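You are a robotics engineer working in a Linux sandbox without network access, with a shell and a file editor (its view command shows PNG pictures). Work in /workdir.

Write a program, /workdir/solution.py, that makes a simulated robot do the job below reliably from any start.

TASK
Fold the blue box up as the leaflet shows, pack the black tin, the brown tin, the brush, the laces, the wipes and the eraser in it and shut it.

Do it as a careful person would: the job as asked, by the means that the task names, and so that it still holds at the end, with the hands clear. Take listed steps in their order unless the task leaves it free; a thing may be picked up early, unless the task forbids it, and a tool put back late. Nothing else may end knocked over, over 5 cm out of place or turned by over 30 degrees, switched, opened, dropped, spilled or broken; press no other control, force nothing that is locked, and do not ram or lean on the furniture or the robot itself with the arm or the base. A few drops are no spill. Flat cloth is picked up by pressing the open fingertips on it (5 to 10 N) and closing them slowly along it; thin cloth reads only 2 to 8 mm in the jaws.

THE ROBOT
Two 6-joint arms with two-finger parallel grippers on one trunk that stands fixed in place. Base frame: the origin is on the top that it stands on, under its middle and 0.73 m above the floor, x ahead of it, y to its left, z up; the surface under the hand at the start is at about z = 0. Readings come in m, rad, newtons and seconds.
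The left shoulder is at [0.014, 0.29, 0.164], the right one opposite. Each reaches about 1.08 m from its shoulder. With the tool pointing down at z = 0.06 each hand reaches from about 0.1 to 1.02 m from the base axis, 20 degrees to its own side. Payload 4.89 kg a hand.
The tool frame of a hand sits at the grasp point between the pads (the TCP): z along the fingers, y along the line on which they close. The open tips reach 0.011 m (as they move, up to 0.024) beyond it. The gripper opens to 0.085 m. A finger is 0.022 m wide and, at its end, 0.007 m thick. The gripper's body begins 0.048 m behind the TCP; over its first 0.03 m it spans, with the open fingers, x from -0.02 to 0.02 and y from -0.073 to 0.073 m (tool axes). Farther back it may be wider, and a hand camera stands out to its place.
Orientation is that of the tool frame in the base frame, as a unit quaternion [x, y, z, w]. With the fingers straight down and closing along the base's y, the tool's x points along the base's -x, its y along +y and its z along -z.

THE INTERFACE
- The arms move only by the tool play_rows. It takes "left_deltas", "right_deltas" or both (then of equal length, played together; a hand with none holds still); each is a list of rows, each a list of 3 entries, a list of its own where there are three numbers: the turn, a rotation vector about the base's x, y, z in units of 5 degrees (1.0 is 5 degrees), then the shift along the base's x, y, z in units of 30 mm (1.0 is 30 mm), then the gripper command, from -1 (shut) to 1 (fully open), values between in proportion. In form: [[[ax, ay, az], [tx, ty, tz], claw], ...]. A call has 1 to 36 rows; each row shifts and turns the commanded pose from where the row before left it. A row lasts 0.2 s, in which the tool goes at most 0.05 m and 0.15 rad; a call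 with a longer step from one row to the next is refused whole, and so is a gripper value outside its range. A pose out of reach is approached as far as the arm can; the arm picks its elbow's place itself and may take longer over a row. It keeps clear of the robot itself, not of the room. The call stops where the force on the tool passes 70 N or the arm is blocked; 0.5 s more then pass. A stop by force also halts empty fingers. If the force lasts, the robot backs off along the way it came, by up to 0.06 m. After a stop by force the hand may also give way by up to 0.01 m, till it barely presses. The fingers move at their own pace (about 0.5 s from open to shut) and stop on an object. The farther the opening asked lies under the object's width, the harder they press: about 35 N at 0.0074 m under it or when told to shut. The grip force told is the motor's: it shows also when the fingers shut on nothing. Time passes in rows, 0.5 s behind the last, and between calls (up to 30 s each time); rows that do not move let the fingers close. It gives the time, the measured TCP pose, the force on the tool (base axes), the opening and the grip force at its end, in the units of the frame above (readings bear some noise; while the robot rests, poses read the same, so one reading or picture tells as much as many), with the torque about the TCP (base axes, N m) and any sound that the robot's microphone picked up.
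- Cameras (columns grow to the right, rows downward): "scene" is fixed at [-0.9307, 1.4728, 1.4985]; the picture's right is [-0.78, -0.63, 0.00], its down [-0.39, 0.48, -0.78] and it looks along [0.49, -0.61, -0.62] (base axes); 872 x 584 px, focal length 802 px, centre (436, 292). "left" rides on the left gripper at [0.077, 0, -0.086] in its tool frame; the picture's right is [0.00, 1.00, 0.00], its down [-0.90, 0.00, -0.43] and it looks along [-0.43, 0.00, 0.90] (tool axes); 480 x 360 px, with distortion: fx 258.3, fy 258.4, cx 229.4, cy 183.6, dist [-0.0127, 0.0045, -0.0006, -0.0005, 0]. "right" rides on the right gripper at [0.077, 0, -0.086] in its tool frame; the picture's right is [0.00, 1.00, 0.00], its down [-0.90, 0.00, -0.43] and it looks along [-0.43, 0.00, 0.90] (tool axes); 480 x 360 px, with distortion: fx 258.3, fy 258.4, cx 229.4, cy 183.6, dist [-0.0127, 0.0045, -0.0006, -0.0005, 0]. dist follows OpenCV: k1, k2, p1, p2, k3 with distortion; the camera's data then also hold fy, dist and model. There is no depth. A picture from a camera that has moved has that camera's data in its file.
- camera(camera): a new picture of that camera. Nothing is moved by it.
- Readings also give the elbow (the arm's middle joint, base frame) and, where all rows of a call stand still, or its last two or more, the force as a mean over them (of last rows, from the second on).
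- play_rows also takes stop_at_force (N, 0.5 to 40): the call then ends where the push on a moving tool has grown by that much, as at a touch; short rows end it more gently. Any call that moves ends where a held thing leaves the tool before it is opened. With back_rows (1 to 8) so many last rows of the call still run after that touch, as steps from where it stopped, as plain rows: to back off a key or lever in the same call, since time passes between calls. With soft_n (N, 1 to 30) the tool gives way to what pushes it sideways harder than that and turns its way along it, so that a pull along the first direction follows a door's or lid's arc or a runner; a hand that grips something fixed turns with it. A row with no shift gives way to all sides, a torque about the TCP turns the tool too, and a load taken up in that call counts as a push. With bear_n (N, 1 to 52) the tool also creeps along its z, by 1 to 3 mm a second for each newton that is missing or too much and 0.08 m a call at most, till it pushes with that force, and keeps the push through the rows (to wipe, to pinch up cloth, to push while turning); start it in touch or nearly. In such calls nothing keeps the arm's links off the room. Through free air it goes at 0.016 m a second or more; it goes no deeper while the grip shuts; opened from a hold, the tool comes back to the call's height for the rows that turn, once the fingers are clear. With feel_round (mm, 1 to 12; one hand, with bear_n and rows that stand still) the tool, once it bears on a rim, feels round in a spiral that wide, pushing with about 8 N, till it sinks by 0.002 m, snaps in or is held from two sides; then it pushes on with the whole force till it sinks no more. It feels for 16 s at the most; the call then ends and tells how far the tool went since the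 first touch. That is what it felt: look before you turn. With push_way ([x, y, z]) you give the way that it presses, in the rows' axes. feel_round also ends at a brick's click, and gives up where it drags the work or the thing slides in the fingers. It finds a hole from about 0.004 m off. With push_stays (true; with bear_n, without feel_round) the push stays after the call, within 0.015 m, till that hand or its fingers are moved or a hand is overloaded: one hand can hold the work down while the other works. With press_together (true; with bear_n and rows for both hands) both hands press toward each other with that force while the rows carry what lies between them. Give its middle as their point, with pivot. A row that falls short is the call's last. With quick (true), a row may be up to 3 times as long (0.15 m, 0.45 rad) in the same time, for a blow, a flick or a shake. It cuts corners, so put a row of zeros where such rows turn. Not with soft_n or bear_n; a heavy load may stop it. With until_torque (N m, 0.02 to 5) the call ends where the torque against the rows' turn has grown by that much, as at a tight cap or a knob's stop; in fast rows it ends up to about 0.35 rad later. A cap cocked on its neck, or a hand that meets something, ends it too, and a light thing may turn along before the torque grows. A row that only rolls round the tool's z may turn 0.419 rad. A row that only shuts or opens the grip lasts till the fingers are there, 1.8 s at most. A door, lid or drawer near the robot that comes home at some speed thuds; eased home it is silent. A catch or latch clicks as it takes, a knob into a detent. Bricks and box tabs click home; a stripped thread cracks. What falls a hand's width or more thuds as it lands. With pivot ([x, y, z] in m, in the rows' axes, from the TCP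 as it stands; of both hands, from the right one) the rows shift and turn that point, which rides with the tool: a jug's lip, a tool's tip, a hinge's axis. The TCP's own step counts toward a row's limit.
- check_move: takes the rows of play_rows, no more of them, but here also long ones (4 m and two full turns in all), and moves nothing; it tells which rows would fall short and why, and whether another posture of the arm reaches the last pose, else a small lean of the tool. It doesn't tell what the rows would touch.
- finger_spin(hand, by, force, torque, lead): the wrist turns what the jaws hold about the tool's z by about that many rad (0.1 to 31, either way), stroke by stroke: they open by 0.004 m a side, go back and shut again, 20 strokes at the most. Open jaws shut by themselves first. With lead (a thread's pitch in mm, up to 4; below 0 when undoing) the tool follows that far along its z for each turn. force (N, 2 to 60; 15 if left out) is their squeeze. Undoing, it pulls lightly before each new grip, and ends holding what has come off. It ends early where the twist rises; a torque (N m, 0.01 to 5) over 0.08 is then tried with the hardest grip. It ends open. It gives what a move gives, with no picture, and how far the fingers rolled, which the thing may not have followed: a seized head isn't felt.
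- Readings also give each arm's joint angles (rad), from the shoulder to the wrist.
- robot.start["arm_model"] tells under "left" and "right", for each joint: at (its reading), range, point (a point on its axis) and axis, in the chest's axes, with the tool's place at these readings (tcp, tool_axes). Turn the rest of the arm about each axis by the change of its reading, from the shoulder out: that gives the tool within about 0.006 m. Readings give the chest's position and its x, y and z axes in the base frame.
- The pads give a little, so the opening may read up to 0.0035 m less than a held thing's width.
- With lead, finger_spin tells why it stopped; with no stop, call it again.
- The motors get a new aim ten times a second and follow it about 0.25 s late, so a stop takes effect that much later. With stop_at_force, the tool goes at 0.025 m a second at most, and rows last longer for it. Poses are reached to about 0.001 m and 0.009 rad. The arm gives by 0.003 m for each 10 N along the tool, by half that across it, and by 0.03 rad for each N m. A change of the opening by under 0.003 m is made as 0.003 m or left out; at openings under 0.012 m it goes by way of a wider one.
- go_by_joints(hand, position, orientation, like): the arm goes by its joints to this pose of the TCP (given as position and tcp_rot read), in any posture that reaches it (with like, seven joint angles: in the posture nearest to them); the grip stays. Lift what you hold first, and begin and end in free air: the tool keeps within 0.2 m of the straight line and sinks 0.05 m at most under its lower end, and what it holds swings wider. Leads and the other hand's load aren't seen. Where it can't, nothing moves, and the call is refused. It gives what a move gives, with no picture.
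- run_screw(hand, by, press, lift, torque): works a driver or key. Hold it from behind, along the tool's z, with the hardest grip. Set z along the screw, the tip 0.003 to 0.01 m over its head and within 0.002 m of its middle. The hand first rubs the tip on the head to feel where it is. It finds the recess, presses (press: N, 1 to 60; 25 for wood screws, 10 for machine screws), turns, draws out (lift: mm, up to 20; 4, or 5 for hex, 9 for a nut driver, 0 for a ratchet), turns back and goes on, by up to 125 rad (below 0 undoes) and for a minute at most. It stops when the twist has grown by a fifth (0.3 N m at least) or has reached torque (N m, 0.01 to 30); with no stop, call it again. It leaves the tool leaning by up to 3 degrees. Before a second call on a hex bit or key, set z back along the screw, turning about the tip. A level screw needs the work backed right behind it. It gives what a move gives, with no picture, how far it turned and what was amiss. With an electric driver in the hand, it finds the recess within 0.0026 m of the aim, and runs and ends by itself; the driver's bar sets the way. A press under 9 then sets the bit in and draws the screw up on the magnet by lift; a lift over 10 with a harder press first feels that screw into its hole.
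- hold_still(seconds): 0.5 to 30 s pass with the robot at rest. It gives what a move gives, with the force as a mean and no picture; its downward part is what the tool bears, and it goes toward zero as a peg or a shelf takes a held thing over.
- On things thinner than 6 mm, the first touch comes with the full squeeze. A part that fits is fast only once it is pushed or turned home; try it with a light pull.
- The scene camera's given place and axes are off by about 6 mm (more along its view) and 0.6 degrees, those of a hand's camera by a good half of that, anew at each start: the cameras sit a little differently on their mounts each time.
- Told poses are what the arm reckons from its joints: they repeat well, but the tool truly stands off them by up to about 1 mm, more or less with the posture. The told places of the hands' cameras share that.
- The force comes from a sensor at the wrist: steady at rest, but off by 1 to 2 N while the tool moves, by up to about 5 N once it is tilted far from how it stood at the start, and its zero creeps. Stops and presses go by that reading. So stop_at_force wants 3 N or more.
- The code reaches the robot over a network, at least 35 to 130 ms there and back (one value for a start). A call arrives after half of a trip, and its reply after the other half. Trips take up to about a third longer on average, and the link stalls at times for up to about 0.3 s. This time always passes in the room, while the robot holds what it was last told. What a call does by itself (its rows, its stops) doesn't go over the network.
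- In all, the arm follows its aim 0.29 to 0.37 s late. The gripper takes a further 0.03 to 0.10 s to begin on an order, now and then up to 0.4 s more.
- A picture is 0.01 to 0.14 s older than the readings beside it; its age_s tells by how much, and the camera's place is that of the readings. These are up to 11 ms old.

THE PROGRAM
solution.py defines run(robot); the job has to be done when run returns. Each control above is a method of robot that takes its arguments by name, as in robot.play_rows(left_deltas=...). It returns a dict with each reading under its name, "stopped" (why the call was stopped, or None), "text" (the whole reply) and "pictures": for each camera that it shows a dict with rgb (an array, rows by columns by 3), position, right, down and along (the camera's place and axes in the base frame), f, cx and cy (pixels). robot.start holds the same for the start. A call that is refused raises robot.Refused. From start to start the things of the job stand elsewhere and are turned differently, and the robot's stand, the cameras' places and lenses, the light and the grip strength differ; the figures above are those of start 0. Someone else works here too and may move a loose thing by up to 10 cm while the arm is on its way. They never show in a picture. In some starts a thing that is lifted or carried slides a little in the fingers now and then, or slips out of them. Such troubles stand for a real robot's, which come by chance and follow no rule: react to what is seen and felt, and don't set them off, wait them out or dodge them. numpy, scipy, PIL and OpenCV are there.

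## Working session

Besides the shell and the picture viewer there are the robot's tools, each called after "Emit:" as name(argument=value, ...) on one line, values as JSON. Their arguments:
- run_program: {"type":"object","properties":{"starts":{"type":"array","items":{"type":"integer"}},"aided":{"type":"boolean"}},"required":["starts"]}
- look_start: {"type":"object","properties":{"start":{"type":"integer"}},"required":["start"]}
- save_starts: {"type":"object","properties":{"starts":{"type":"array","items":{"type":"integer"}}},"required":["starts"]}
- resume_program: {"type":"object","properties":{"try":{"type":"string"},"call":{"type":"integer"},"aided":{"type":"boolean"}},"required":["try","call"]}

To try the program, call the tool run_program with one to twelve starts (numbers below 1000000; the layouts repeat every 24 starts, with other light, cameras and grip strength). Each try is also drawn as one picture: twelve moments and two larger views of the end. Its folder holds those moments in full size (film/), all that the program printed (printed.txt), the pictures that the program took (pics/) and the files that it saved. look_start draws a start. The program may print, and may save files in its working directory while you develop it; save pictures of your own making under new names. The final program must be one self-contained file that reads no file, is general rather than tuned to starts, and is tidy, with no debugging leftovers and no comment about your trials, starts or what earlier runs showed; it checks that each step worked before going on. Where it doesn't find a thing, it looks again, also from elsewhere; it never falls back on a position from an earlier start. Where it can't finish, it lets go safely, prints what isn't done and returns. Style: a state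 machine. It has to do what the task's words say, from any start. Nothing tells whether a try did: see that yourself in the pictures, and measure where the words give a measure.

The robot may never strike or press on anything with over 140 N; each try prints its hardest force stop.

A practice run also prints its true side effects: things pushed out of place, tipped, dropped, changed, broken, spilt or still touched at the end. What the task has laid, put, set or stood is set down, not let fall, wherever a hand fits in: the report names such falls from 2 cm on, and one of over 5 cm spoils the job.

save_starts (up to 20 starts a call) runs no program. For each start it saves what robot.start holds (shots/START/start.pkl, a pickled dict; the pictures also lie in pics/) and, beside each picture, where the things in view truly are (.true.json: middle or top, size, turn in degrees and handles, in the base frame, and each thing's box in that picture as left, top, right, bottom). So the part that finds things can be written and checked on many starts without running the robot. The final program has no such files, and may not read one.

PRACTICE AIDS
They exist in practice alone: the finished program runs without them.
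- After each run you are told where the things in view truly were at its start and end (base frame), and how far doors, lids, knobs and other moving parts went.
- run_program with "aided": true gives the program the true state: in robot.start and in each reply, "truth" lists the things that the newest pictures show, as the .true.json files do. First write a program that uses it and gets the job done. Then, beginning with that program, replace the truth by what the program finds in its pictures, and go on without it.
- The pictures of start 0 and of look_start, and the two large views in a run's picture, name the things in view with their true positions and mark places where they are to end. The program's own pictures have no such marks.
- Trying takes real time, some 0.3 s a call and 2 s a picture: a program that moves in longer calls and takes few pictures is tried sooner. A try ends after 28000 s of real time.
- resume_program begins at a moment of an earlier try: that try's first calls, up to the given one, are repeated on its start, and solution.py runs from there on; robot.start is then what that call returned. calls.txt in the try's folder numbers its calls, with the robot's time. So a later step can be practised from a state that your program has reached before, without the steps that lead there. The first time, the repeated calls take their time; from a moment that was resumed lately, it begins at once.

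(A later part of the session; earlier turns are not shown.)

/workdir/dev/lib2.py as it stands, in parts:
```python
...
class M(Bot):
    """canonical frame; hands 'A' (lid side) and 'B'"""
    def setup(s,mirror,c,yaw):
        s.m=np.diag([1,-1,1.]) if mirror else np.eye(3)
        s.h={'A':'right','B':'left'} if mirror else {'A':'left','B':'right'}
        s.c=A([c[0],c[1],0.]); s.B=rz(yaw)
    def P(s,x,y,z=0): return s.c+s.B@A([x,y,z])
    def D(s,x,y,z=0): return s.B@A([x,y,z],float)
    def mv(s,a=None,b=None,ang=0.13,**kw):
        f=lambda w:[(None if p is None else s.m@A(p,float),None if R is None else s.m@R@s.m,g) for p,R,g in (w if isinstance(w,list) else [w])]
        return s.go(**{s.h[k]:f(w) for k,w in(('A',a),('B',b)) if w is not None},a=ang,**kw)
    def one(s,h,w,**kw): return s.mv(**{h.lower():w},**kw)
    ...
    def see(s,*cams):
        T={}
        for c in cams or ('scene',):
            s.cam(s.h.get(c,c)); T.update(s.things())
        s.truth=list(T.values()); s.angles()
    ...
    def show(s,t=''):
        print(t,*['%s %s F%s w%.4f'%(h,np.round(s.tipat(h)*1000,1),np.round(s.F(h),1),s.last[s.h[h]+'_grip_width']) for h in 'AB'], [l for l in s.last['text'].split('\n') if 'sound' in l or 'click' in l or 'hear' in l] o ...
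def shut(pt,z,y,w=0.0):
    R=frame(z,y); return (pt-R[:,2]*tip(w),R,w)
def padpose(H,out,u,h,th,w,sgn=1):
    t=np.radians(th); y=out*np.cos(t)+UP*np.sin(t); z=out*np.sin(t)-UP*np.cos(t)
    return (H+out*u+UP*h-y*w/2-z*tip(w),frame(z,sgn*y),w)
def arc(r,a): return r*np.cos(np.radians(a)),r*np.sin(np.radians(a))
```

```bash
cd /workdir && ls && cat dev/lib.py dev/lib2.py dev/e12.py
```

```text
dev
pics
runs
shots
solution.py
start0
import numpy as np, cv2, pickle, time
from scipy.spatial.transform import Rotation as Rot
np.set_printoptions(precision=4,suppress=True,linewidth=200)
A=np.array
def unit(v):
    v=A(v,float); return v/np.linalg.norm(v)
def frame(z,y):
    z=unit(z); y=A(y,float); y=unit(y-z*(y@z)); return np.c_[np.cross(y,z),y,z]
def rz(d): return Rot.from_euler('z',d,degrees=True).as_matrix()
def rot(ax,d): return Rot.from_rotvec(unit(ax)*np.radians(d)).as_matrix()
DOWN=frame([0,0,-1],[0,1,0])
def claw(w): return float(np.clip(w/0.085*2-1,-1,1))
class Bot:
    def __init__(s,robot):
        s.r=robot; s.last=robot.start; s.n=0
        s.w={h:min(0.085,robot.start[h+'_grip_width']) for h in('left','right')}
        s.truth=robot.start.get('truth')
        s.cmd={h:s.pose(h) for h in('left','right')}
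    def pose(s,h):
        return A(s.last[h+'_position'],float),Rot.from_quat(s.last[h+'_tcp_rot']).as_matrix()
    def force(s,h): return A(s.last[h+'_contact_force'])
    def rows(s,h,way,n_each):
        p,R=s.cmd[h]; out=[]
        for (p1,R1,w),n in zip(way,n_each):
            p1=p if p1 is None else A(p1,float); R1=R if R1 is None else R1
            w0=s.w[h]; w=w0 if w is None else w
            rv=Rot.from_matrix(R1@R.T).as_rotvec()
            for i in range(n):
                out.append([list(np.degrees(rv)/5/n),list((p1-p)/0.03/n),claw(w)])
            p,R=p1,R1; s.w[h]=w
        s.cmd[h]=(p,R)
        return out
    def go(s,left=None,right=None,v=0.04,a=0.13,nmin=1,**kw):
        ways={h:(w if isinstance(w,list) else [w]) for h,w in(('left',left),('right',right)) if w is not None}
        m=max(len(w) for w in ways.values()); ns=[nmin]*m
        for h,w in ways.items():
            w+= [(None,None,None)]*(m-len(w))
            p,R=s.cmd[h]
            for i,(p1,R1,_) in enumerate(w):
                p1=p if p1 is None else A(p1,float); R1=R if R1 is None else R1
                ns[i]=max(ns[i],int(np.ceil(np.linalg.norm(p1-p)/v)),int(np.ceil(Rot.from_matrix(R1@R.T).magnitude()/a)))
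                p,R=p1,R1
        rows={h:s.rows(h,w,ns) for h,w in ways.items()}
        N=sum(ns)
        for i in range(0,N,36):
            s.last=s.r.play_rows(**{h+'_deltas':r[i:i+36] for h,r in rows.items()},**kw)
            if s.last.get('truth'): s.truth=s.last['truth']
            if s.last['stopped']:
                if 'as much as was asked' not in s.last['stopped']: print('STOP',s.last['stopped'])
                for h in rows: s.cmd[h]=s.pose(h)
                break
        return s.last
    def sync(s,*hs):
        for h in hs: s.cmd[h]=s.pose(h)
    def cam(s,c,name=None):
        r=s.r.camera(camera=c); p=r['pictures'][c]
        if r.get('truth'): s.truth=r['truth']
        if name: pickle.dump((dict(p),r.get('truth')),open(name+'.pkl','wb'))
        return p
    def st(s,tag=''):
        for h in('left','right'):
            print(tag,h[0],s.pose(h)[0],'F',s.force(h),'w',s.last[h+'_grip_width'],s.last[h+'_grip_force'],end=' | ')
        print()
    def things(s):
        t=s.truth
        if isinstance(t,dict): t=t['things']
        return {x['name']:x for x in t}
    def angles(s):
        T=s.things(); b=T['blue box']
        print('box',b['centre'],b['yaw'],b['tilt'],' '.join('%s:%g'%(''.join(k[0] for k in n[9:].split()).upper(),t['now']) for n,t in sorted(T.items()) if 'now' in t and n.startswith('blue')))
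def tip(w): return float(np.interp(w,[0,0.01,0.02,0.03,0.04,0.05,0.06,0.07,0.078,0.085],[0.0239,0.0242,0.0241,0.0236,0.0226,0.0211,0.019,0.0163,0.0137,0.011]))
UP=A([0,0,1.])
class M(Bot):
    """canonical frame; hands 'A' (lid side) and 'B'"""
    def setup(s,mirror,c,yaw):
        s.m=np.diag([1,-1,1.]) if mirror else np.eye(3)
        s.h={'A':'right','B':'left'} if mirror else {'A':'left','B':'right'}
        s.c=A([c[0],c[1],0.]); s.B=rz(yaw)
    def P(s,x,y,z=0): return s.c+s.B@A([x,y,z])
    def D(s,x,y,z=0): return s.B@A([x,y,z],float)
    def mv(s,a=None,b=None,ang=0.13,**kw):
        f=lambda w:[(None if p is None else s.m@A(p,float),None if R is None else s.m@R@s.m,g) for p,R,g in (w if isinstance(w,list) else [w])]
        return s.go(**{s.h[k]:f(w) for k,w in(('A',a),('B',b)) if w is not None},a=ang,**kw)
    def one(s,h,w,**kw): return s.mv(**{h.lower():w},**kw)
    def at(s,h):
        p,R=s.pose(s.h[h]); return s.m@p,s.m@R@s.m
    def aim(s,h):
        p,R=s.cmd[s.h[h]]; return s.m@p,s.m@R@s.m
    def F(s,h): return s.B.T@s.m@s.force(s.h[h])
    def tipat(s,h):
        p,R=s.at(h); return s.B.T@(p+R[:,2]*tip(s.last[s.h[h]+'_grip_width'])-s.c)
    def see(s,*cams):
        T={}
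        for c in cams or ('scene',):
            s.cam(s.h.get(c,c)); T.update(s.things())
        s.truth=list(T.values()); s.angles()
    def retruth(s):
        t=s.things()['blue box']; s.c=s.m@A([t['centre'][0],t['centre'][1],0.])
    def show(s,t=''):
        print(t,*['%s %s F%s w%.4f'%(h,np.round(s.tipat(h)*1000,1),np.round(s.F(h),1),s.last[s.h[h]+'_grip_width']) for h in 'AB'], [l for l in s.last['text'].split('\n') if 'sound' in l or 'click' in l or 'hear' in l] or '')
def shut(pt,z,y,w=0.0):
    R=frame(z,y); return (pt-R[:,2]*tip(w),R,w)
def padpose(H,out,u,h,th,w,sgn=1):
    t=np.radians(th); y=out*np.cos(t)+UP*np.sin(t); z=out*np.sin(t)-UP*np.cos(t)
    return (H+out*u+UP*h-y*w/2-z*tip(w),frame(z,sgn*y),w)
def arc(r,a): return r*np.cos(np.radians(a)),r*np.sin(np.radians(a))
def side(b,sx,push,hold,sgn):
    L=0.0535; w=0.06; out=b.D(sx,0); H=b.P(sx*0.1065,0)
    pp=lambda u,h,th=-4:padpose(H,out,u,h,th,w,sgn)
    hz=b.D(sx*0.25,-0.1 if hold=='A' else 0.1,-1); hy=b.D(0,1)
    hp=lambda z:shut(b.P(-sx*0.045,0,z),hz,hy)
    b.mv(**{push.lower():pp(L+0.008,0.12),hold.lower():hp(0.12)})
    b.mv(**{push.lower():pp(L+0.008,0.01),hold.lower():hp(0.015)})
    b.mv(**{push.lower():pp(L+0.006,-0.0005),hold.lower():hp(-0.007)},v=0.005); b.show('down')
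    b.one(push,[pp(L-0.002,-0.001),pp(L-0.008,-0.002)],v=0.004); b.show('press')
    r=L-0.008
    b.one(push,[pp(arc(r,a)[0],arc(r,a)[1]-0.002*(1-a/40)) for a in range(5,41,5)],v=0.01); b.show('lift'); b.see()
    b.one(push,[pp(L+0.006,0.03),pp(L+0.006,0.005)],v=0.01); b.see()
    way=[pp(arc(L,a)[0],max(0.005,arc(L,a)[1]-0.014),-8) for a in range(20,81,10)]
    b.one(push,way,v=0.01); b.show('80')
    b.one(push,[pp(0.0015,0.04,0),pp(*arc(0.041,100),0)],v=0.005); b.show('100'); b.see()
    b.one(push,[pp(0.012,0.04,0),pp(0.012,0.12,0)],v=0.02); b.see()
    b.one(hold,hp(0.12))
def run(robot):
    b=M(robot); b.setup(True,[0.233,0.122],-7.7)
    b.mv(a=([0.35,0.25,0.25],None,0),b=([0.35,-0.1,0.25],None,0))
    side(b,1,'A','B',1)
    b.retruth()
    b.mv(a=([0.35,0.25,0.2],DOWN,0),b=([0.2,-0.05,0.2],DOWN,0))
    side(b,-1,'B','A',-1)
```

```bash
cd /workdir && ls runs runs/015_start1 runs/015_start1/* shots/1 shots/1/* dev && cat dev/ortho.py dev/mont.py && cat runs/015_start1/calls.txt | head -40
```

```text
runs/015_start1/calls.txt
runs/015_start1/film.png
runs/015_start1/printed.txt
runs/015_start1/solution.py
shots/1/start.pkl

dev:
e1.py
e10.py
e11.py
e12.py
e2.py
e3.py
e4.py
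e5.py
e6.py
e7.py
e8.py
e9.py
lib.py
lib2.py
mont.py
ortho.py

runs:
002_start1
004_start1
005_start1
006_start1
007_start21
008_start1
009_start1
010_start1
011_start1
012_start0
013_start1
014_start1
015_start1

runs/015_start1:
calls.txt
film
film.png
pics
printed.txt
solution.py

runs/015_start1/film:
00_0s.png
01_8s.png
02_13s.png
03_18s.png
04_21s.png
05_23s.png
06_32s.png
07_38s.png
08_39s.png
09_44s.png
10_46s.png
11_48s.png

runs/015_start1/pics:
000_left.json
000_left.png
000_right.json
000_right.png
000_scene.json
000_scene.png
009_scene.json
009_scene.png
011_scene.json
011_scene.png
014_scene.json
014_scene.png
016_scene.json
016_scene.png
026_scene.json
026_scene.png
028_scene.json
028_scene.png
031_scene.json
031_scene.png
033_scene.json
033_scene.png

shots/1:
pics
start.pkl

shots/1/pics:
000_left.json
000_left.png
000_left.true.json
000_right.json
000_right.png
000_right.true.json
000_scene.json
000_scene.png
000_scene.true.json
import pickle,numpy as np,cv2,sys
def project(p,P):
    d=P-p['position']; z=d@p['along']; x=d@p['right']/z; y=d@p['down']/z
    if 'dist' in p:
        k1,k2,p1,p2,k3=p['dist']; r2=x*x+y*y; g=1+k1*r2+k2*r2*r2+k3*r2**3
        x,y=x*g+2*p1*x*y+p2*(r2+2*x*x),y*g+p1*(r2+2*y*y)+2*p2*x*y
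    return np.stack([p['f']*x+p['cx'],p.get('fy',p['f'])*y+p['cy']],-1),z
def ortho(p,c,yaw,xr,yr,res,z=0.003):
    a=np.radians(yaw); xs=np.arange(xr[0],xr[1],res); ys=np.arange(yr[1],yr[0],-res)
    X,Y=np.meshgrid(xs,ys)
    P=np.stack([c[0]+X*np.cos(a)-Y*np.sin(a),c[1]+X*np.sin(a)+Y*np.cos(a),X*0+z],-1)
    uv,zz=project(p,P)
    im=cv2.remap(p['rgb'][...,::-1].copy(),uv[...,0].astype('f4'),uv[...,1].astype('f4'),cv2.INTER_CUBIC)
    for x in np.arange(np.ceil(xr[0]*100),xr[1]*100):
        u=int(round((x/100-xr[0])/res)); cv2.line(im,(u,0),(u,8),(0,255,255),1)
        if x%2==0: cv2.putText(im,str(int(x)),(u-8,22),0,0.4,(0,255,255),1)
    for y in np.arange(np.ceil(yr[0]*100),yr[1]*100):
        v=int(round((yr[1]-y/100)/res)); cv2.line(im,(0,v),(8,v),(0,255,255),1)
        if y%2==0: cv2.putText(im,str(int(y)),(10,v+4),0,0.4,(0,255,255),1)
    return im
import sys,glob,cv2,numpy as np
# usage: mont.py run [pattern] [cols] [scale] [first:last]
run=glob.glob('/workdir/runs/%s*'%sys.argv[1])[0]
pat=sys.argv[2] if len(sys.argv)>2 else '*'
cols=int(sys.argv[3]) if len(sys.argv)>3 else 3
sc=float(sys.argv[4]) if len(sys.argv)>4 else 1
fs=[f for f in sorted(glob.glob(run+'/pics/%s.png'%pat),key=lambda f:int(f.split('/')[-1].split('_')[0])) if '/000_' not in f]
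if len(sys.argv)>5: fs=eval('fs[%s]'%sys.argv[5])
W,H=int(480*sc),int(360*sc); ims=[]
for f in fs:
    im=cv2.imread(f)
    if im.shape[1]>480: im=im[:,47:-47]
    im=cv2.resize(im,(W,H),interpolation=cv2.INTER_AREA if im.shape[1]>W else cv2.INTER_CUBIC); cv2.putText(im,f.split('/')[-1][:-4],(4,16),0,0.55,(0,0,255),2); ims.append(im)
while len(ims)%cols: ims.append(np.zeros((H,W,3),'u1'))
cv2.imwrite('/tmp/a.jpg',np.vstack([np.hstack(ims[i:i+cols]) for i in range(0,len(ims),cols)]),[1,90])
1 4.1 s play_rows
2 7.6 s play_rows
3 9.7 s play_rows
4 11.4 s play_rows
5 13.1 s play_rows
6 15.3 s play_rows
7 15.5 s camera
8 17.4 s play_rows
9 17.5 s camera
10 19.6 s play_rows
11 21.3 s play_rows
12 21.4 s camera
13 23.1 s play_rows
14 23.1 s camera
15 24.6 s play_rows
16 28.1 s play_rows
17 31.6 s play_rows
18 32.9 s play_rows
19 34.6 s play_rows
20 36.2 s play_rows
21 38.5 s play_rows
22 38.6 s camera
23 40.5 s play_rows
24 40.6 s camera
25 42.7 s play_rows
26 44.3 s play_rows
27 44.4 s camera
28 46.1 s play_rows
29 46.2 s camera
30 47.7 s play_rows
```

View /workdir/start0/pics/000_scene.png

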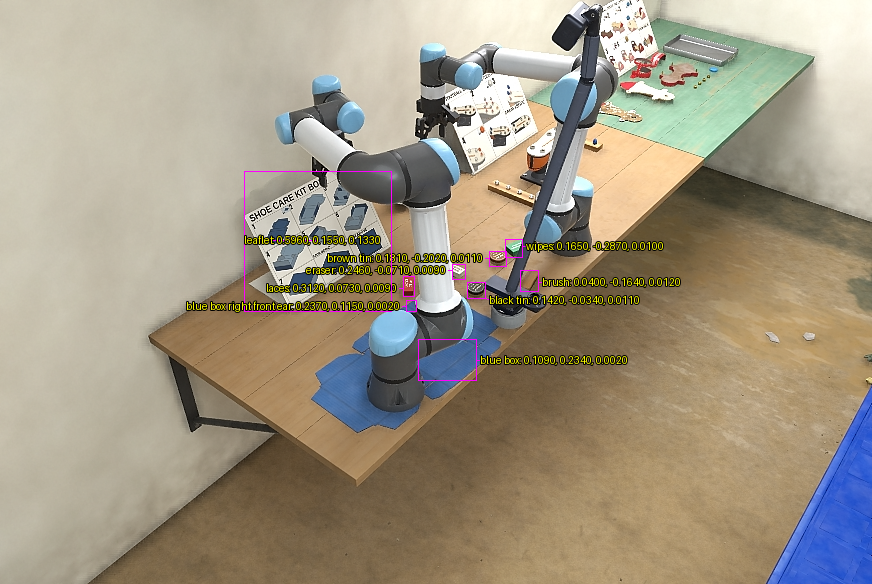

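View /workdir/runs/015_start1/film.png

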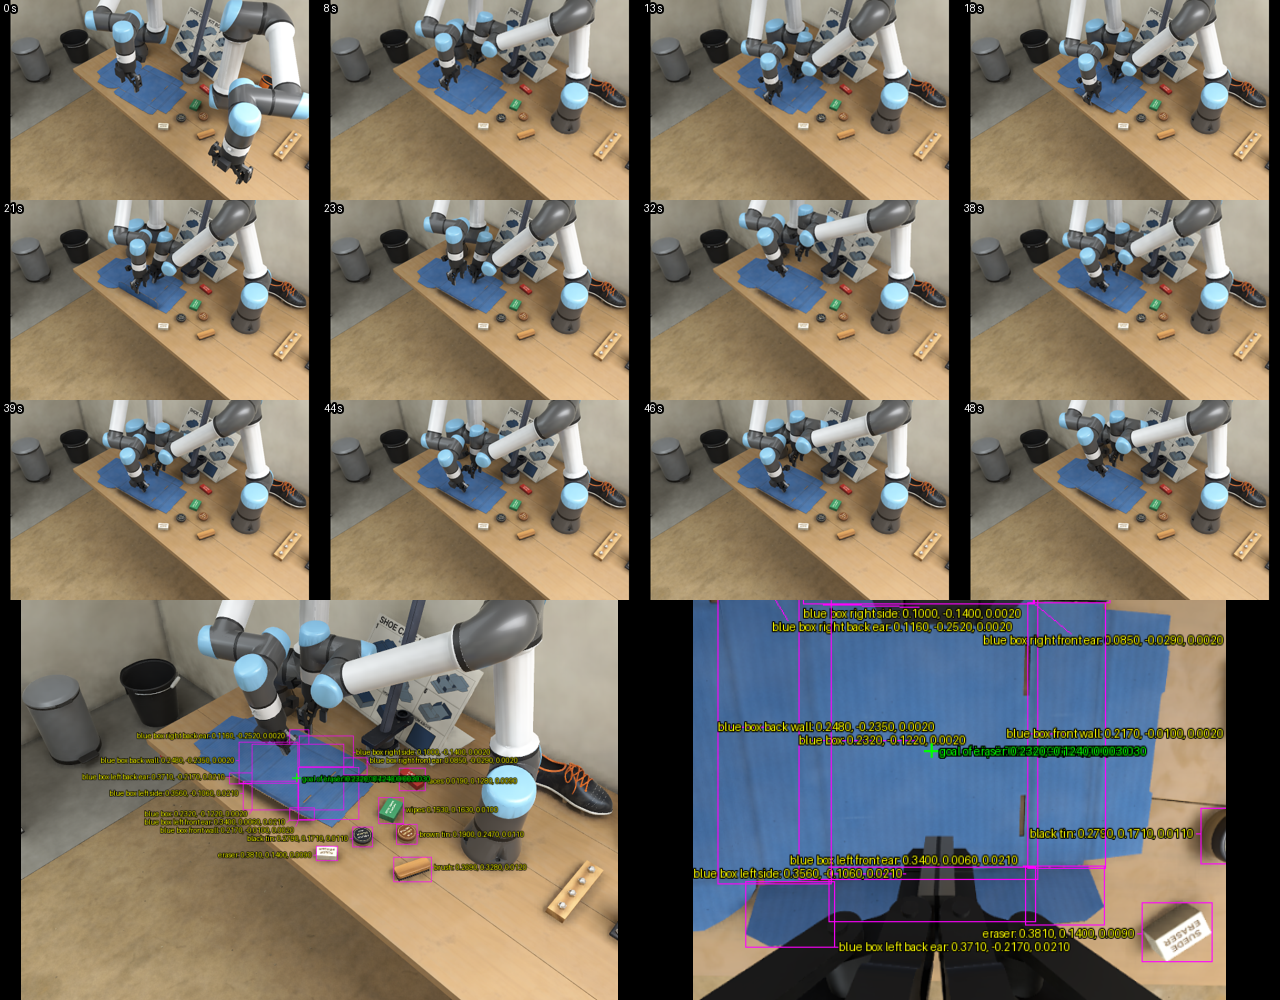

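```bash
cd /workdir && cat runs/015_start1/printed.txt | head -60; cat shots/1/pics/000_scene.true.json | python3 -c "
import json,sys
d=json.load(sys.stdin)
for t in (d['things'] if isinstance(d,dict) else d): print(t)
"; ls pics | head
```

```text
down A [136.1  -1.1   2.3] F[-1.   0.7  3.1] w0.0599 B [-45.8   1.1   4.8] F[-1.3 -7.8 27.7] w0.0000 
press A [126.6  -0.8   2.2] F[12.4  0.8  1.2] w0.0625 B [-46.5   1.7   4.6] F[-4.1 -6.  26.7] w0.0000 
lift A [115.5  -0.5  33.5] F[10.7  1.1  2.3] w0.0622 B [-47.    2.    4.6] F[-5.5 -5.2 26.8] w0.0000 
box [0.231, -0.123, 0.002] -172.0 0 BW:0.1 FW:0 LBE:0 LFE:-0 LS:36.7 RBE:0.1 RFE:0 RS:0.1
box [0.231, -0.123, 0.002] -172.0 0 BW:0.1 FW:0 LBE:0 LFE:-0 LS:13.1 RBE:0.1 RFE:0 RS:0.1
80 A [87.2 -0.8 43.7] F[ 2.9 -0.1  1.7] w0.0607 B [-47.    2.    4.6] F[-5.6 -4.9 26.5] w0.0000 
100 A [70.  -0.7 40.6] F[3.9 0.8 1.1] w0.0603 B [-46.9   2.1   4.6] F[-5.5 -4.7 26.5] w0.0000 
box [0.231, -0.123, 0.002] -172.0 0 BW:0.1 FW:0 LBE:0 LFE:-0 LS:98.1 RBE:0.1 RFE:0 RS:0.1
box [0.231, -0.123, 0.002] -172.0 0 BW:0.1 FW:0 LFE:-0 LS:47.8 RBE:0.1 RFE:0 RS:0.1 WT:-0
down A [44.4 -0.5  4.8] F[-11.5   3.1  38.9] w0.0000 B [-136.6    0.5    2.9] F[-1.2  0.5  1.1] w0.0603 
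press A [44.5 -0.7  4.8] F[-10.9   3.4  38.9] w0.0000 B [-123.6    1.2    4.4] F[-3.4 -0.4  5.4] w0.0614 
lift A [44.7 -0.6  4.7] F[-11.2   3.4  39.2] w0.0000 B [-112.5    0.6   32.5] F[-0.5 -0.1  1.1] w0.0603 
box [0.232, -0.123, 0.002] -172.0 0 BW:0.1 FW:0 LBE:0 LFE:-0 LS:47.7 RBE:0.1 RFE:0 RS:0
box [0.232, -0.123, 0.002] -172.0 0 BW:0.1 FW:0 LBE:0 LFE:-0 LS:47.7 RBE:0.1 RFE:0 RS:0
80 A [45.  -0.7  4.7] F[-10.7   3.2  39.2] w0.0000 B [-86.7   0.9  44.5] F[-0.8  0.4  0.4] w0.0603 
100 A [45.3 -0.8  5.3] F[-1.8  3.7 38.2] w0.0000 B [-73.7   1.2  43.7] F[-15.3   0.5   5. ] w0.0607 
box [0.232, -0.122, 0.001] -172.0 0 BW:0.1 FW:0 LBE:0 LFE:-0 LS:47.7 RFE:0 RS:0 WT:-0
box [0.232, -0.122, 0.002] -172.0 0 BW:0.1 FW:0 IW:-0 LBE:0 LFE:-0 LS:47.7 RS:0 WT:-0
{'name': 'blue box', 'centre': [0.233, -0.122, 0.002], 'size': [0.213, 0.173, 0.003], 'yaw': -172.0, 'tilt': 0, 'foot_top_z': [0.0, 0.003], 'box': [337, 210, 471, 307]}
{'name': 'black tin', 'centre': [0.279, 0.171, 0.011], 'size': [0.052, 0.052, 0.021], 'yaw': -30.0, 'tilt': 0, 'foot_top_z': [0.0, 0.021], 'box': [484, 331, 513, 360]}
{'name': 'blue box inside', 'top': [0.233, -0.124, 0.003], 'size': [0.186, 0.136], 'yaw': -172.0}
{'name': 'brown tin', 'centre': [0.19, 0.247, 0.011], 'size': [0.052, 0.052, 0.021], 'yaw': 170.0, 'tilt': 0, 'foot_top_z': [0.0, 0.021], 'box': [548, 327, 578, 356]}
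{'name': 'brush', 'centre': [0.269, 0.328, 0.012], 'size': [0.092, 0.032, 0.023], 'yaw': 156.0, 'tilt': 0, 'foot_top_z': [0.0, 0.023], 'box': [544, 375, 599, 411]}
{'name': 'laces', 'centre': [0.019, 0.128, 0.009], 'size': [0.075, 0.03, 0.018], 'yaw': 82.0, 'tilt': 0, 'foot_top_z': [0.0, 0.018], 'box': [552, 245, 581, 278]}
{'name': 'wipes', 'centre': [0.153, 0.163, 0.01], 'size': [0.066, 0.044, 0.02], 'yaw': -164.0, 'tilt': 0, 'foot_top_z': [0.0, 0.02], 'box': [522, 288, 558, 326]}
{'name': 'eraser', 'centre': [0.381, 0.14, 0.009], 'size': [0.052, 0.03, 0.018], 'yaw': -50.0, 'tilt': 0, 'foot_top_z': [0.0, 0.018], 'box': [431, 359, 462, 380]}
{'name': 'blue box left front ear', 'centre': [0.349, 0.007, 0.002], 'handles': [[0.336, 0.028, 0.002]], 'moves': 'turns', 'axis': [0.99, 0.13, 0.0], 'pivot': [0.354, -0.022, 0.002], 'now': -0.0, 'shut_open': [90.0, 0.0], 'box': [387, 307, 428, 335]}
{'name': 'blue box left side', 'centre': [0.365, -0.104, 0.002], 'moves': 'turns', 'axis': [0.13, -0.99, 0.0], 'pivot': [0.338, -0.108, 0.002], 'now': 0.0, 'shut_open': [90.0, 0.0], 'box': [320, 269, 404, 324]}
{'name': 'blue box left back ear', 'centre': [0.38, -0.216, 0.002], 'handles': [[0.372, -0.24, 0.002]], 'moves': 'turns', 'axis': [-0.99, -0.13, 0.0], 'pivot': [0.376, -0.187, 0.002], 'now': 0.0, 'shut_open': [90.0, 0.0], 'box': [302, 257, 337, 284]}
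{'name': 'blue box front wall', 'centre': [0.218, -0.01, 0.002], 'moves': 'turns', 'axis': [0.99, 0.13, 0.0], 'pivot': [0.221, -0.036, 0.002], 'now': -0.0, 'shut_open': [90.0, 0.0], 'box': [405, 244, 493, 321]}
{'name': 'blue box wall top', 'centre': [0.214, 0.02, 0.002], 'moves': 'turns', 'axis': [0.99, 0.13, 0.0], 'pivot': [0.214, 0.016, 0.002], 'now': -0.0, 'shut_open': [90.0, 0.0], 'box': [429, 256, 494, 321]}
{'name': 'blue box inner wall', 'centre': [0.21, 0.049, 0.002], 'handles': [[0.207, 0.067, 0.002]], 'moves': 'turns', 'axis': [0.99, 0.13, 0.0], 'pivot': [0.213, 0.023, 0.002], 'now': -0.0, 'shut_open': [90.0, 0.0], 'box': [431, 257, 515, 333]}
{'name': 'blue box back wall', 'centre': [0.248, -0.234, 0.002], 'moves': 'turns', 'axis': [-0.99, -0.13, 0.0], 'pivot': [0.244, -0.208, 0.002], 'now': -0.0, 'shut_open': [90.0, 0.0], 'box': [317, 200, 404, 268]}
```

```bash
cd /workdir && cat > dev/e13.py <<'EOF'
def side(b,sx,push,hold,sgn):
    L=0.0535; w=0.06; out=b.D(sx,0); H=b.P(sx*0.1065,0)
    pp=lambda u,h,th=-4,w=w:padpose(H,out,u,h,th,w,sgn)
    hz=b.D(sx*0.25,-0.1 if hold=='A' else 0.1,-1); hy=b.D(0,1)
    hp=lambda z:shut(b.P(-sx*0.08,0,z),hz,hy)
    b.mv(**{push.lower():pp(L+0.008,0.12),hold.lower():hp(0.12)})
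    b.mv(**{push.lower():pp(L+0.008,0.01),hold.lower():hp(0.015)})
    b.mv(**{push.lower():pp(L+0.006,-0.0005),hold.lower():hp(-0.007)},v=0.005); b.show('down')
    b.one(push,[pp(L-0.002,-0.001),pp(L-0.008,-0.002)],v=0.004); b.show('press')
    r=L-0.008
    b.one(push,[pp(arc(r,a)[0],arc(r,a)[1]-0.002*(1-a/40)) for a in range(5,41,5)],v=0.01); b.show('lift'); b.see()
    b.one(push,[pp(L+0.006,0.03),pp(L+0.006,0.005)],v=0.01); b.see()
    way=[pp(arc(L,a)[0],max(0.005,arc(L,a)[1]-0.014),-8) for a in range(20,81,10)]
    b.one(push,way,v=0.01); b.show('80')
    b.one(push,[pp(0.0015,0.04,0),pp(*arc(0.041,100),0)],v=0.005); b.show('100'); b.see()
    b.one(push,[pp(0.012,0.04,0),pp(0.012,0.12,0)],v=0.02); b.see()
    # shut fingers
    ps=lambda u,h,th=0:padpose(H,out,u,h,th,0,sgn)
    b.one(push,[ps(0.07,0.12),ps(0.07,0.035)],nmin=3)
    def at(a,r=0.04):
        u,h=arc(r,a); t=np.radians(a)
        return ps(u+0.007+0.0015*np.sin(t),h+0.0015-0.0015*np.cos(t))
    for top in (100,100,110,120,135,150,170):
        b.one(push,[at(a) for a in list(range(60,top,10))+[top]],v=0.01); b.show(top); b.see()
        if top==110:
            b.r.hold_still(seconds=20); b.see()
        b.one(push,[at(a) for a in list(range(top,55,-10))]+[ps(0.07,0.035)],v=0.015); b.see()
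    b.one(push,ps(0.07,0.12))
    b.one(hold,hp(0.12))
def run(robot):
    b=M(robot); b.setup(True,[0.233,0.122],-7.7)
    b.mv(a=([0.35,0.25,0.25],None,0),b=([0.35,-0.1,0.25],None,0))
    side(b,1,'A','B',1)
EOF
cat dev/lib.py dev/lib2.py dev/e13.py > solution.py
```

```text
(no output)
```

Emit:
run_program(starts=[1], aided=true)

```text
start 1: the program ran to its end; ended at 89 s after 47 calls; force stops 0; side effects: none; picture: runs/016_start1/film.png
truly, at the start (base frame, m): blue box middle [0.233, -0.122, 0.002], turned -172.0 degrees; black tin middle [0.279, 0.171, 0.011], turned -30.0 degrees; blue box inside top [0.233, -0.124, 0.003], turned -172.0 degrees; brown tin middle [0.19, 0.247, 0.011], turned 170.0 degrees; brush middle [0.269, 0.328, 0.012], turned 156.0 degrees; laces middle [0.019, 0.128, 0.009], turned 82.0 degrees; wipes middle [0.153, 0.163, 0.01], turned -164.0 degrees; eraser middle [0.381, 0.14, 0.009], turned -50.0 degrees; blue box left front ear middle [0.349, 0.007, 0.002], turned to -0.0 degrees (shut 90.0, open 0.0); blue box left side middle [0.365, -0.104, 0.002], turned to 0.0 degrees (shut 90.0, open 0.0); blue box left back ear middle [0.38, -0.216, 0.002], turned to 0.0 degrees (shut 90.0, open 0.0); blue box front wall middle [0.218, -0.01, 0.002], turned to -0.0 degrees (shut 90.0, open 0.0); blue box wall top middle [0.214, 0.02, 0.002], turned to -0.0 degrees (shut 90.0, open 0.0); blue box inner wall middle [0.21, 0.049, 0.002], turned to -0.0 degrees (shut 90.0, open 0.0); blue box back wall middle [0.248, -0.234, 0.002], turned to -0.0 degrees (shut 90.0, open 0.0)
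truly, at the end (base frame, m): blue box middle [0.232, -0.123, 0.002], turned -172.0 degrees; black tin middle [0.279, 0.171, 0.011], turned -30.0 degrees; blue box inside top [0.232, -0.124, 0.003], turned -172.0 degrees; brown tin middle [0.19, 0.247, 0.011], turned 170.0 degrees; brush middle [0.269, 0.328, 0.012], turned 156.0 degrees; laces middle [0.019, 0.128, 0.009], turned 82.0 degrees; wipes middle [0.153, 0.163, 0.01], turned -164.0 degrees; eraser middle [0.381, 0.14, 0.009], turned -50.0 degrees; blue box left side middle [0.341, -0.108, 0.028], turned to 81.9 degrees (shut 90.0, open 0.0); blue box right side middle [0.1, -0.141, 0.002], turned to 0.2 degrees (shut 90.0, open 0.0); blue box left front ear middle [0.336, 0.003, 0.026], turned to -21.4 degrees (shut 90.0, open 0.0); blue box left back ear middle [0.366, -0.216, 0.026], turned to -21.3 degrees (shut 90.0, open 0.0); blue box right front ear middle [0.085, -0.029, 0.002], turned to 0.0 degrees (shut 90.0, open 0.0); blue box right back ear middle [0.115, -0.252, 0.002], turned to 0.1 degrees (shut 90.0, open 0.0); blue box front wall middle [0.216, -0.011, 0.002], turned to 0.0 degrees (shut 90.0, open 0.0); blue box back wall middle [0.247, -0.235, 0.002], turned to 0.0 degrees (shut 90.0, open 0.0)
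truly, parts that move: blue box left front ear turns from 90 (shut) to 0 (open) degrees: -0 at the start, -30.1 to -0 on the way, -21.4 at the end; blue box left side turns from 90 (shut) to 0 (open) degrees: 0 at the start, 0 to 148.4 on the way, 81.9 at the end; blue box left back ear turns from 90 (shut) to 0 (open) degrees: 0 at the start, -30 to 0 on the way, -21.3 at the end; blue box front wall turns from 90 (shut) to 0 (open) degrees: -0 at the start, -0 to -0 on the way, 0 at the end; blue box wall top turns from 90 (shut) to 0 (open) degrees: -0 at the start, -0 to -0 on the way, -0 at the end; blue box inner wall turns from 90 (shut) to 0 (open) degrees: -0 at the start, -0 to -0 on the way, -0 at the end; blue box back wall turns from 90 (shut) to 0 (open) degrees: -0 at the start, -0 to 0.1 on the way, 0 at the end; blue box left lid wing turns from 90 (shut) to 0 (open) degrees: 0 at the start, 0 to 0 on the way, 0 at the end
172.0 0 BW:0.1 FW:0 LBE:0 LFE:-0 LS:13.3 RBE:0.1 RFE:0 RS:0.1
80 A [87.7 -1.  43.6] F[3.9 1.2 1.7] w0.0607 B [-82.6   1.3   4.6] F[-5.2 -3.2 27.1] w0.0000 
100 A [70.4 -0.8 40.7] F[ 3.6 -0.3 -1.3] w0.0603 B [-82.6   1.4   4.6] F[-5.3 -3.2 27.2] w0.0000 
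box [0.231, -0.123, 0.002] -172.0 0 BW:0.1 FW:0 LBE:0 LFE:-0 LS:97.7 RBE:0.1 RFE:0 RS:0.1
box [0.231, -0.123, 0.002] -172.0 0 BW:0.1 FW:0 LFE:-0 LS:47.4 RBE:0.1 RFE:0 RS:0.2 WT:-0
100 A [110.3  -0.7  48.3] F[ 1.5  2.1 17.3] w0.0000 B [-82.5   1.4   4.6] F[-5.  -2.8 27. ] w0.0000 
box [0.231, -0.123, 0.001] -172.0 0 BW:0.1 FW:0 LBE:0 LFE:-0 LS:94.7 RBE:0.1 RFE:0 RS:0.2
box [0.231, -0.123, 0.002] -172.0 0 BW:0.1 FW:0 LBE:0 LFE:-0 LS:49.4 RBE:0.1 RFE:0 RS:0.2
100 A [109.4  -0.6  47.9] F[ 1.2  2.6 16.3] w0.0000 B [-82.5   1.5   4.6] F[-5.  -2.7 26.8] w0.0000 
box [0.231, -0.123, 0.001] -172.0 0 BW:0.1 FW:0 LBE:0 LFE:-0 LS:96.7 RBE:0.1 RFE:0 RS:0.2
box [0.231, -0.123, 0.002] -172.0 0 BW:0.1 FW:0 LBE:0 LFE:-0 LS:51.3 RBE:0.1 RFE:0 RS:0.2
110 A [101.7  -1.3  40.1] F[ 2.3  0.6 -0.7] w0.0000 B [-82.4   1.5   4.6] F[-4.9 -2.4 26.8] w0.0000 
box [0.231, -0.123, 0.002] -172.0 0 BW:0.1 FW:0 LBE:0 LFE:-0 LS:109.5 RBE:0.1 RFE:0 RS:0.2
box [0.231, -0.123, 0.002] -172.0 0 BW:0.1 FW:0 LBE:0 LFE:-0 LS:109.7 RBE:0.1 RFE:0 RS:0.2
box [0.231, -0.123, 0.002] -172.0 0 BW:0.1 FW:0 LBE:0 LFE:-0 LS:64.4 RBE:0.1 RFE:0 RS:0.2
120 A [94.6 -1.5 37.6] F[ 4.5 -0.2 -0.6] w0.0000 B [-82.4   2.1   4.5] F[-4.5 -1.7 26.6] w0.0000 
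box [0.231, -0.123, 0.002] -172.0 0 BW:0.1 FW:0 LBE:0 LFE:-0 LS:118.4 RBE:0.1 RFE:0 RS:0.2
box [0.231, -0.123, 0.002] -172.0 0 BW:0.1 FW:0 LBE:0 LFE:-0 LS:66.3 RBE:0.1 RFE:0 RS:0.2
135 A [86.3 -1.7 32.6] F[ 2.2 -0.3  1.9] w0.0000 B [-82.3   2.1   4.5] F[-4.5 -1.4 26.8] w0.0000 
box [0.231, -0.123, 0.002] -172.0 0 BW:0.1 FW:0 LBE:0 LFE:-0 LS:130.3 RBE:0.1 RFE:0 RS:0.2
box [0.231, -0.123, 0.002] -172.0 0 BW:0.1 FW:0 LBE:0 LFE:-0 LS:70.7 RBE:0.1 RFE:0 RS:0.2
150 A [80.9 -1.9 27.2] F[5.3 1.3 7.7] w0.0000 B [-82.2   2.2   4.5] F[-4.4 -1.2 26.6] w0.0000 
box [0.231, -0.123, 0.002] -172.0 0 BW:0.1 FW:0 LBE:-9 LFE:-9 LS:139.8 RBE:0.1 RFE:0 RS:0.2
box [0.231, -0.123, 0.002] -172.0 0 BW:0.1 FW:0 LBE:-0.9 LFE:-0.9 LS:75.8 RBE:0.1 RFE:0 RS:0.2
170 A [76.7 -1.9 22. ] F[ 4.1  3.1 26.1] w0.0000 B [-82.1   2.2   4.5] F[-4.3 -1.4 26.5] w0.0000 
box [0.232, -0.123, 0.001] -172.0 0 BW:0.1 FW:0 LBE:-30 LFE:-30.1 LS:148.4 RBE:0.1 RFE:0 RS:0.2
box [0.232, -0.123, 0.002] -172.0 0 BW:0.1 FW:0 LBE:-21.3 LFE:-21.4 LS:81.9 RBE:0.1 RFE:0 RS:0.2
```

```bash
cd /workdir && python3 - <<'EOF'
s=open('dev/e13.py').read()
a=s.index("    for top in (100"); z=s.index("    b.one(push,ps(0.07,0.12))")
s=s[:a]+'''    for dw in (0,3,10,20,30,60,120):
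        top=135
        b.one(push,[at(a) for a in list(range(80,top,10))+[top]],v=0.01)
        for k in range(0,dw,30): b.r.hold_still(seconds=min(30,dw-k))
        print('dwell',dw,b.r.hold_still(seconds=0.5)[b.h[push]+'_contact_force']); b.see()
        b.one(push,[at(a) for a in list(range(top,55,-10))]+[ps(0.07,0.035)],v=0.015); b.see()
    for k in range(4): b.r.hold_still(seconds=30); b.see()
'''+s[z:]
open('dev/e14.py','w').write(s)
EOF
cat dev/lib.py dev/lib2.py dev/e14.py > solution.py
```

```text
(no output)
```

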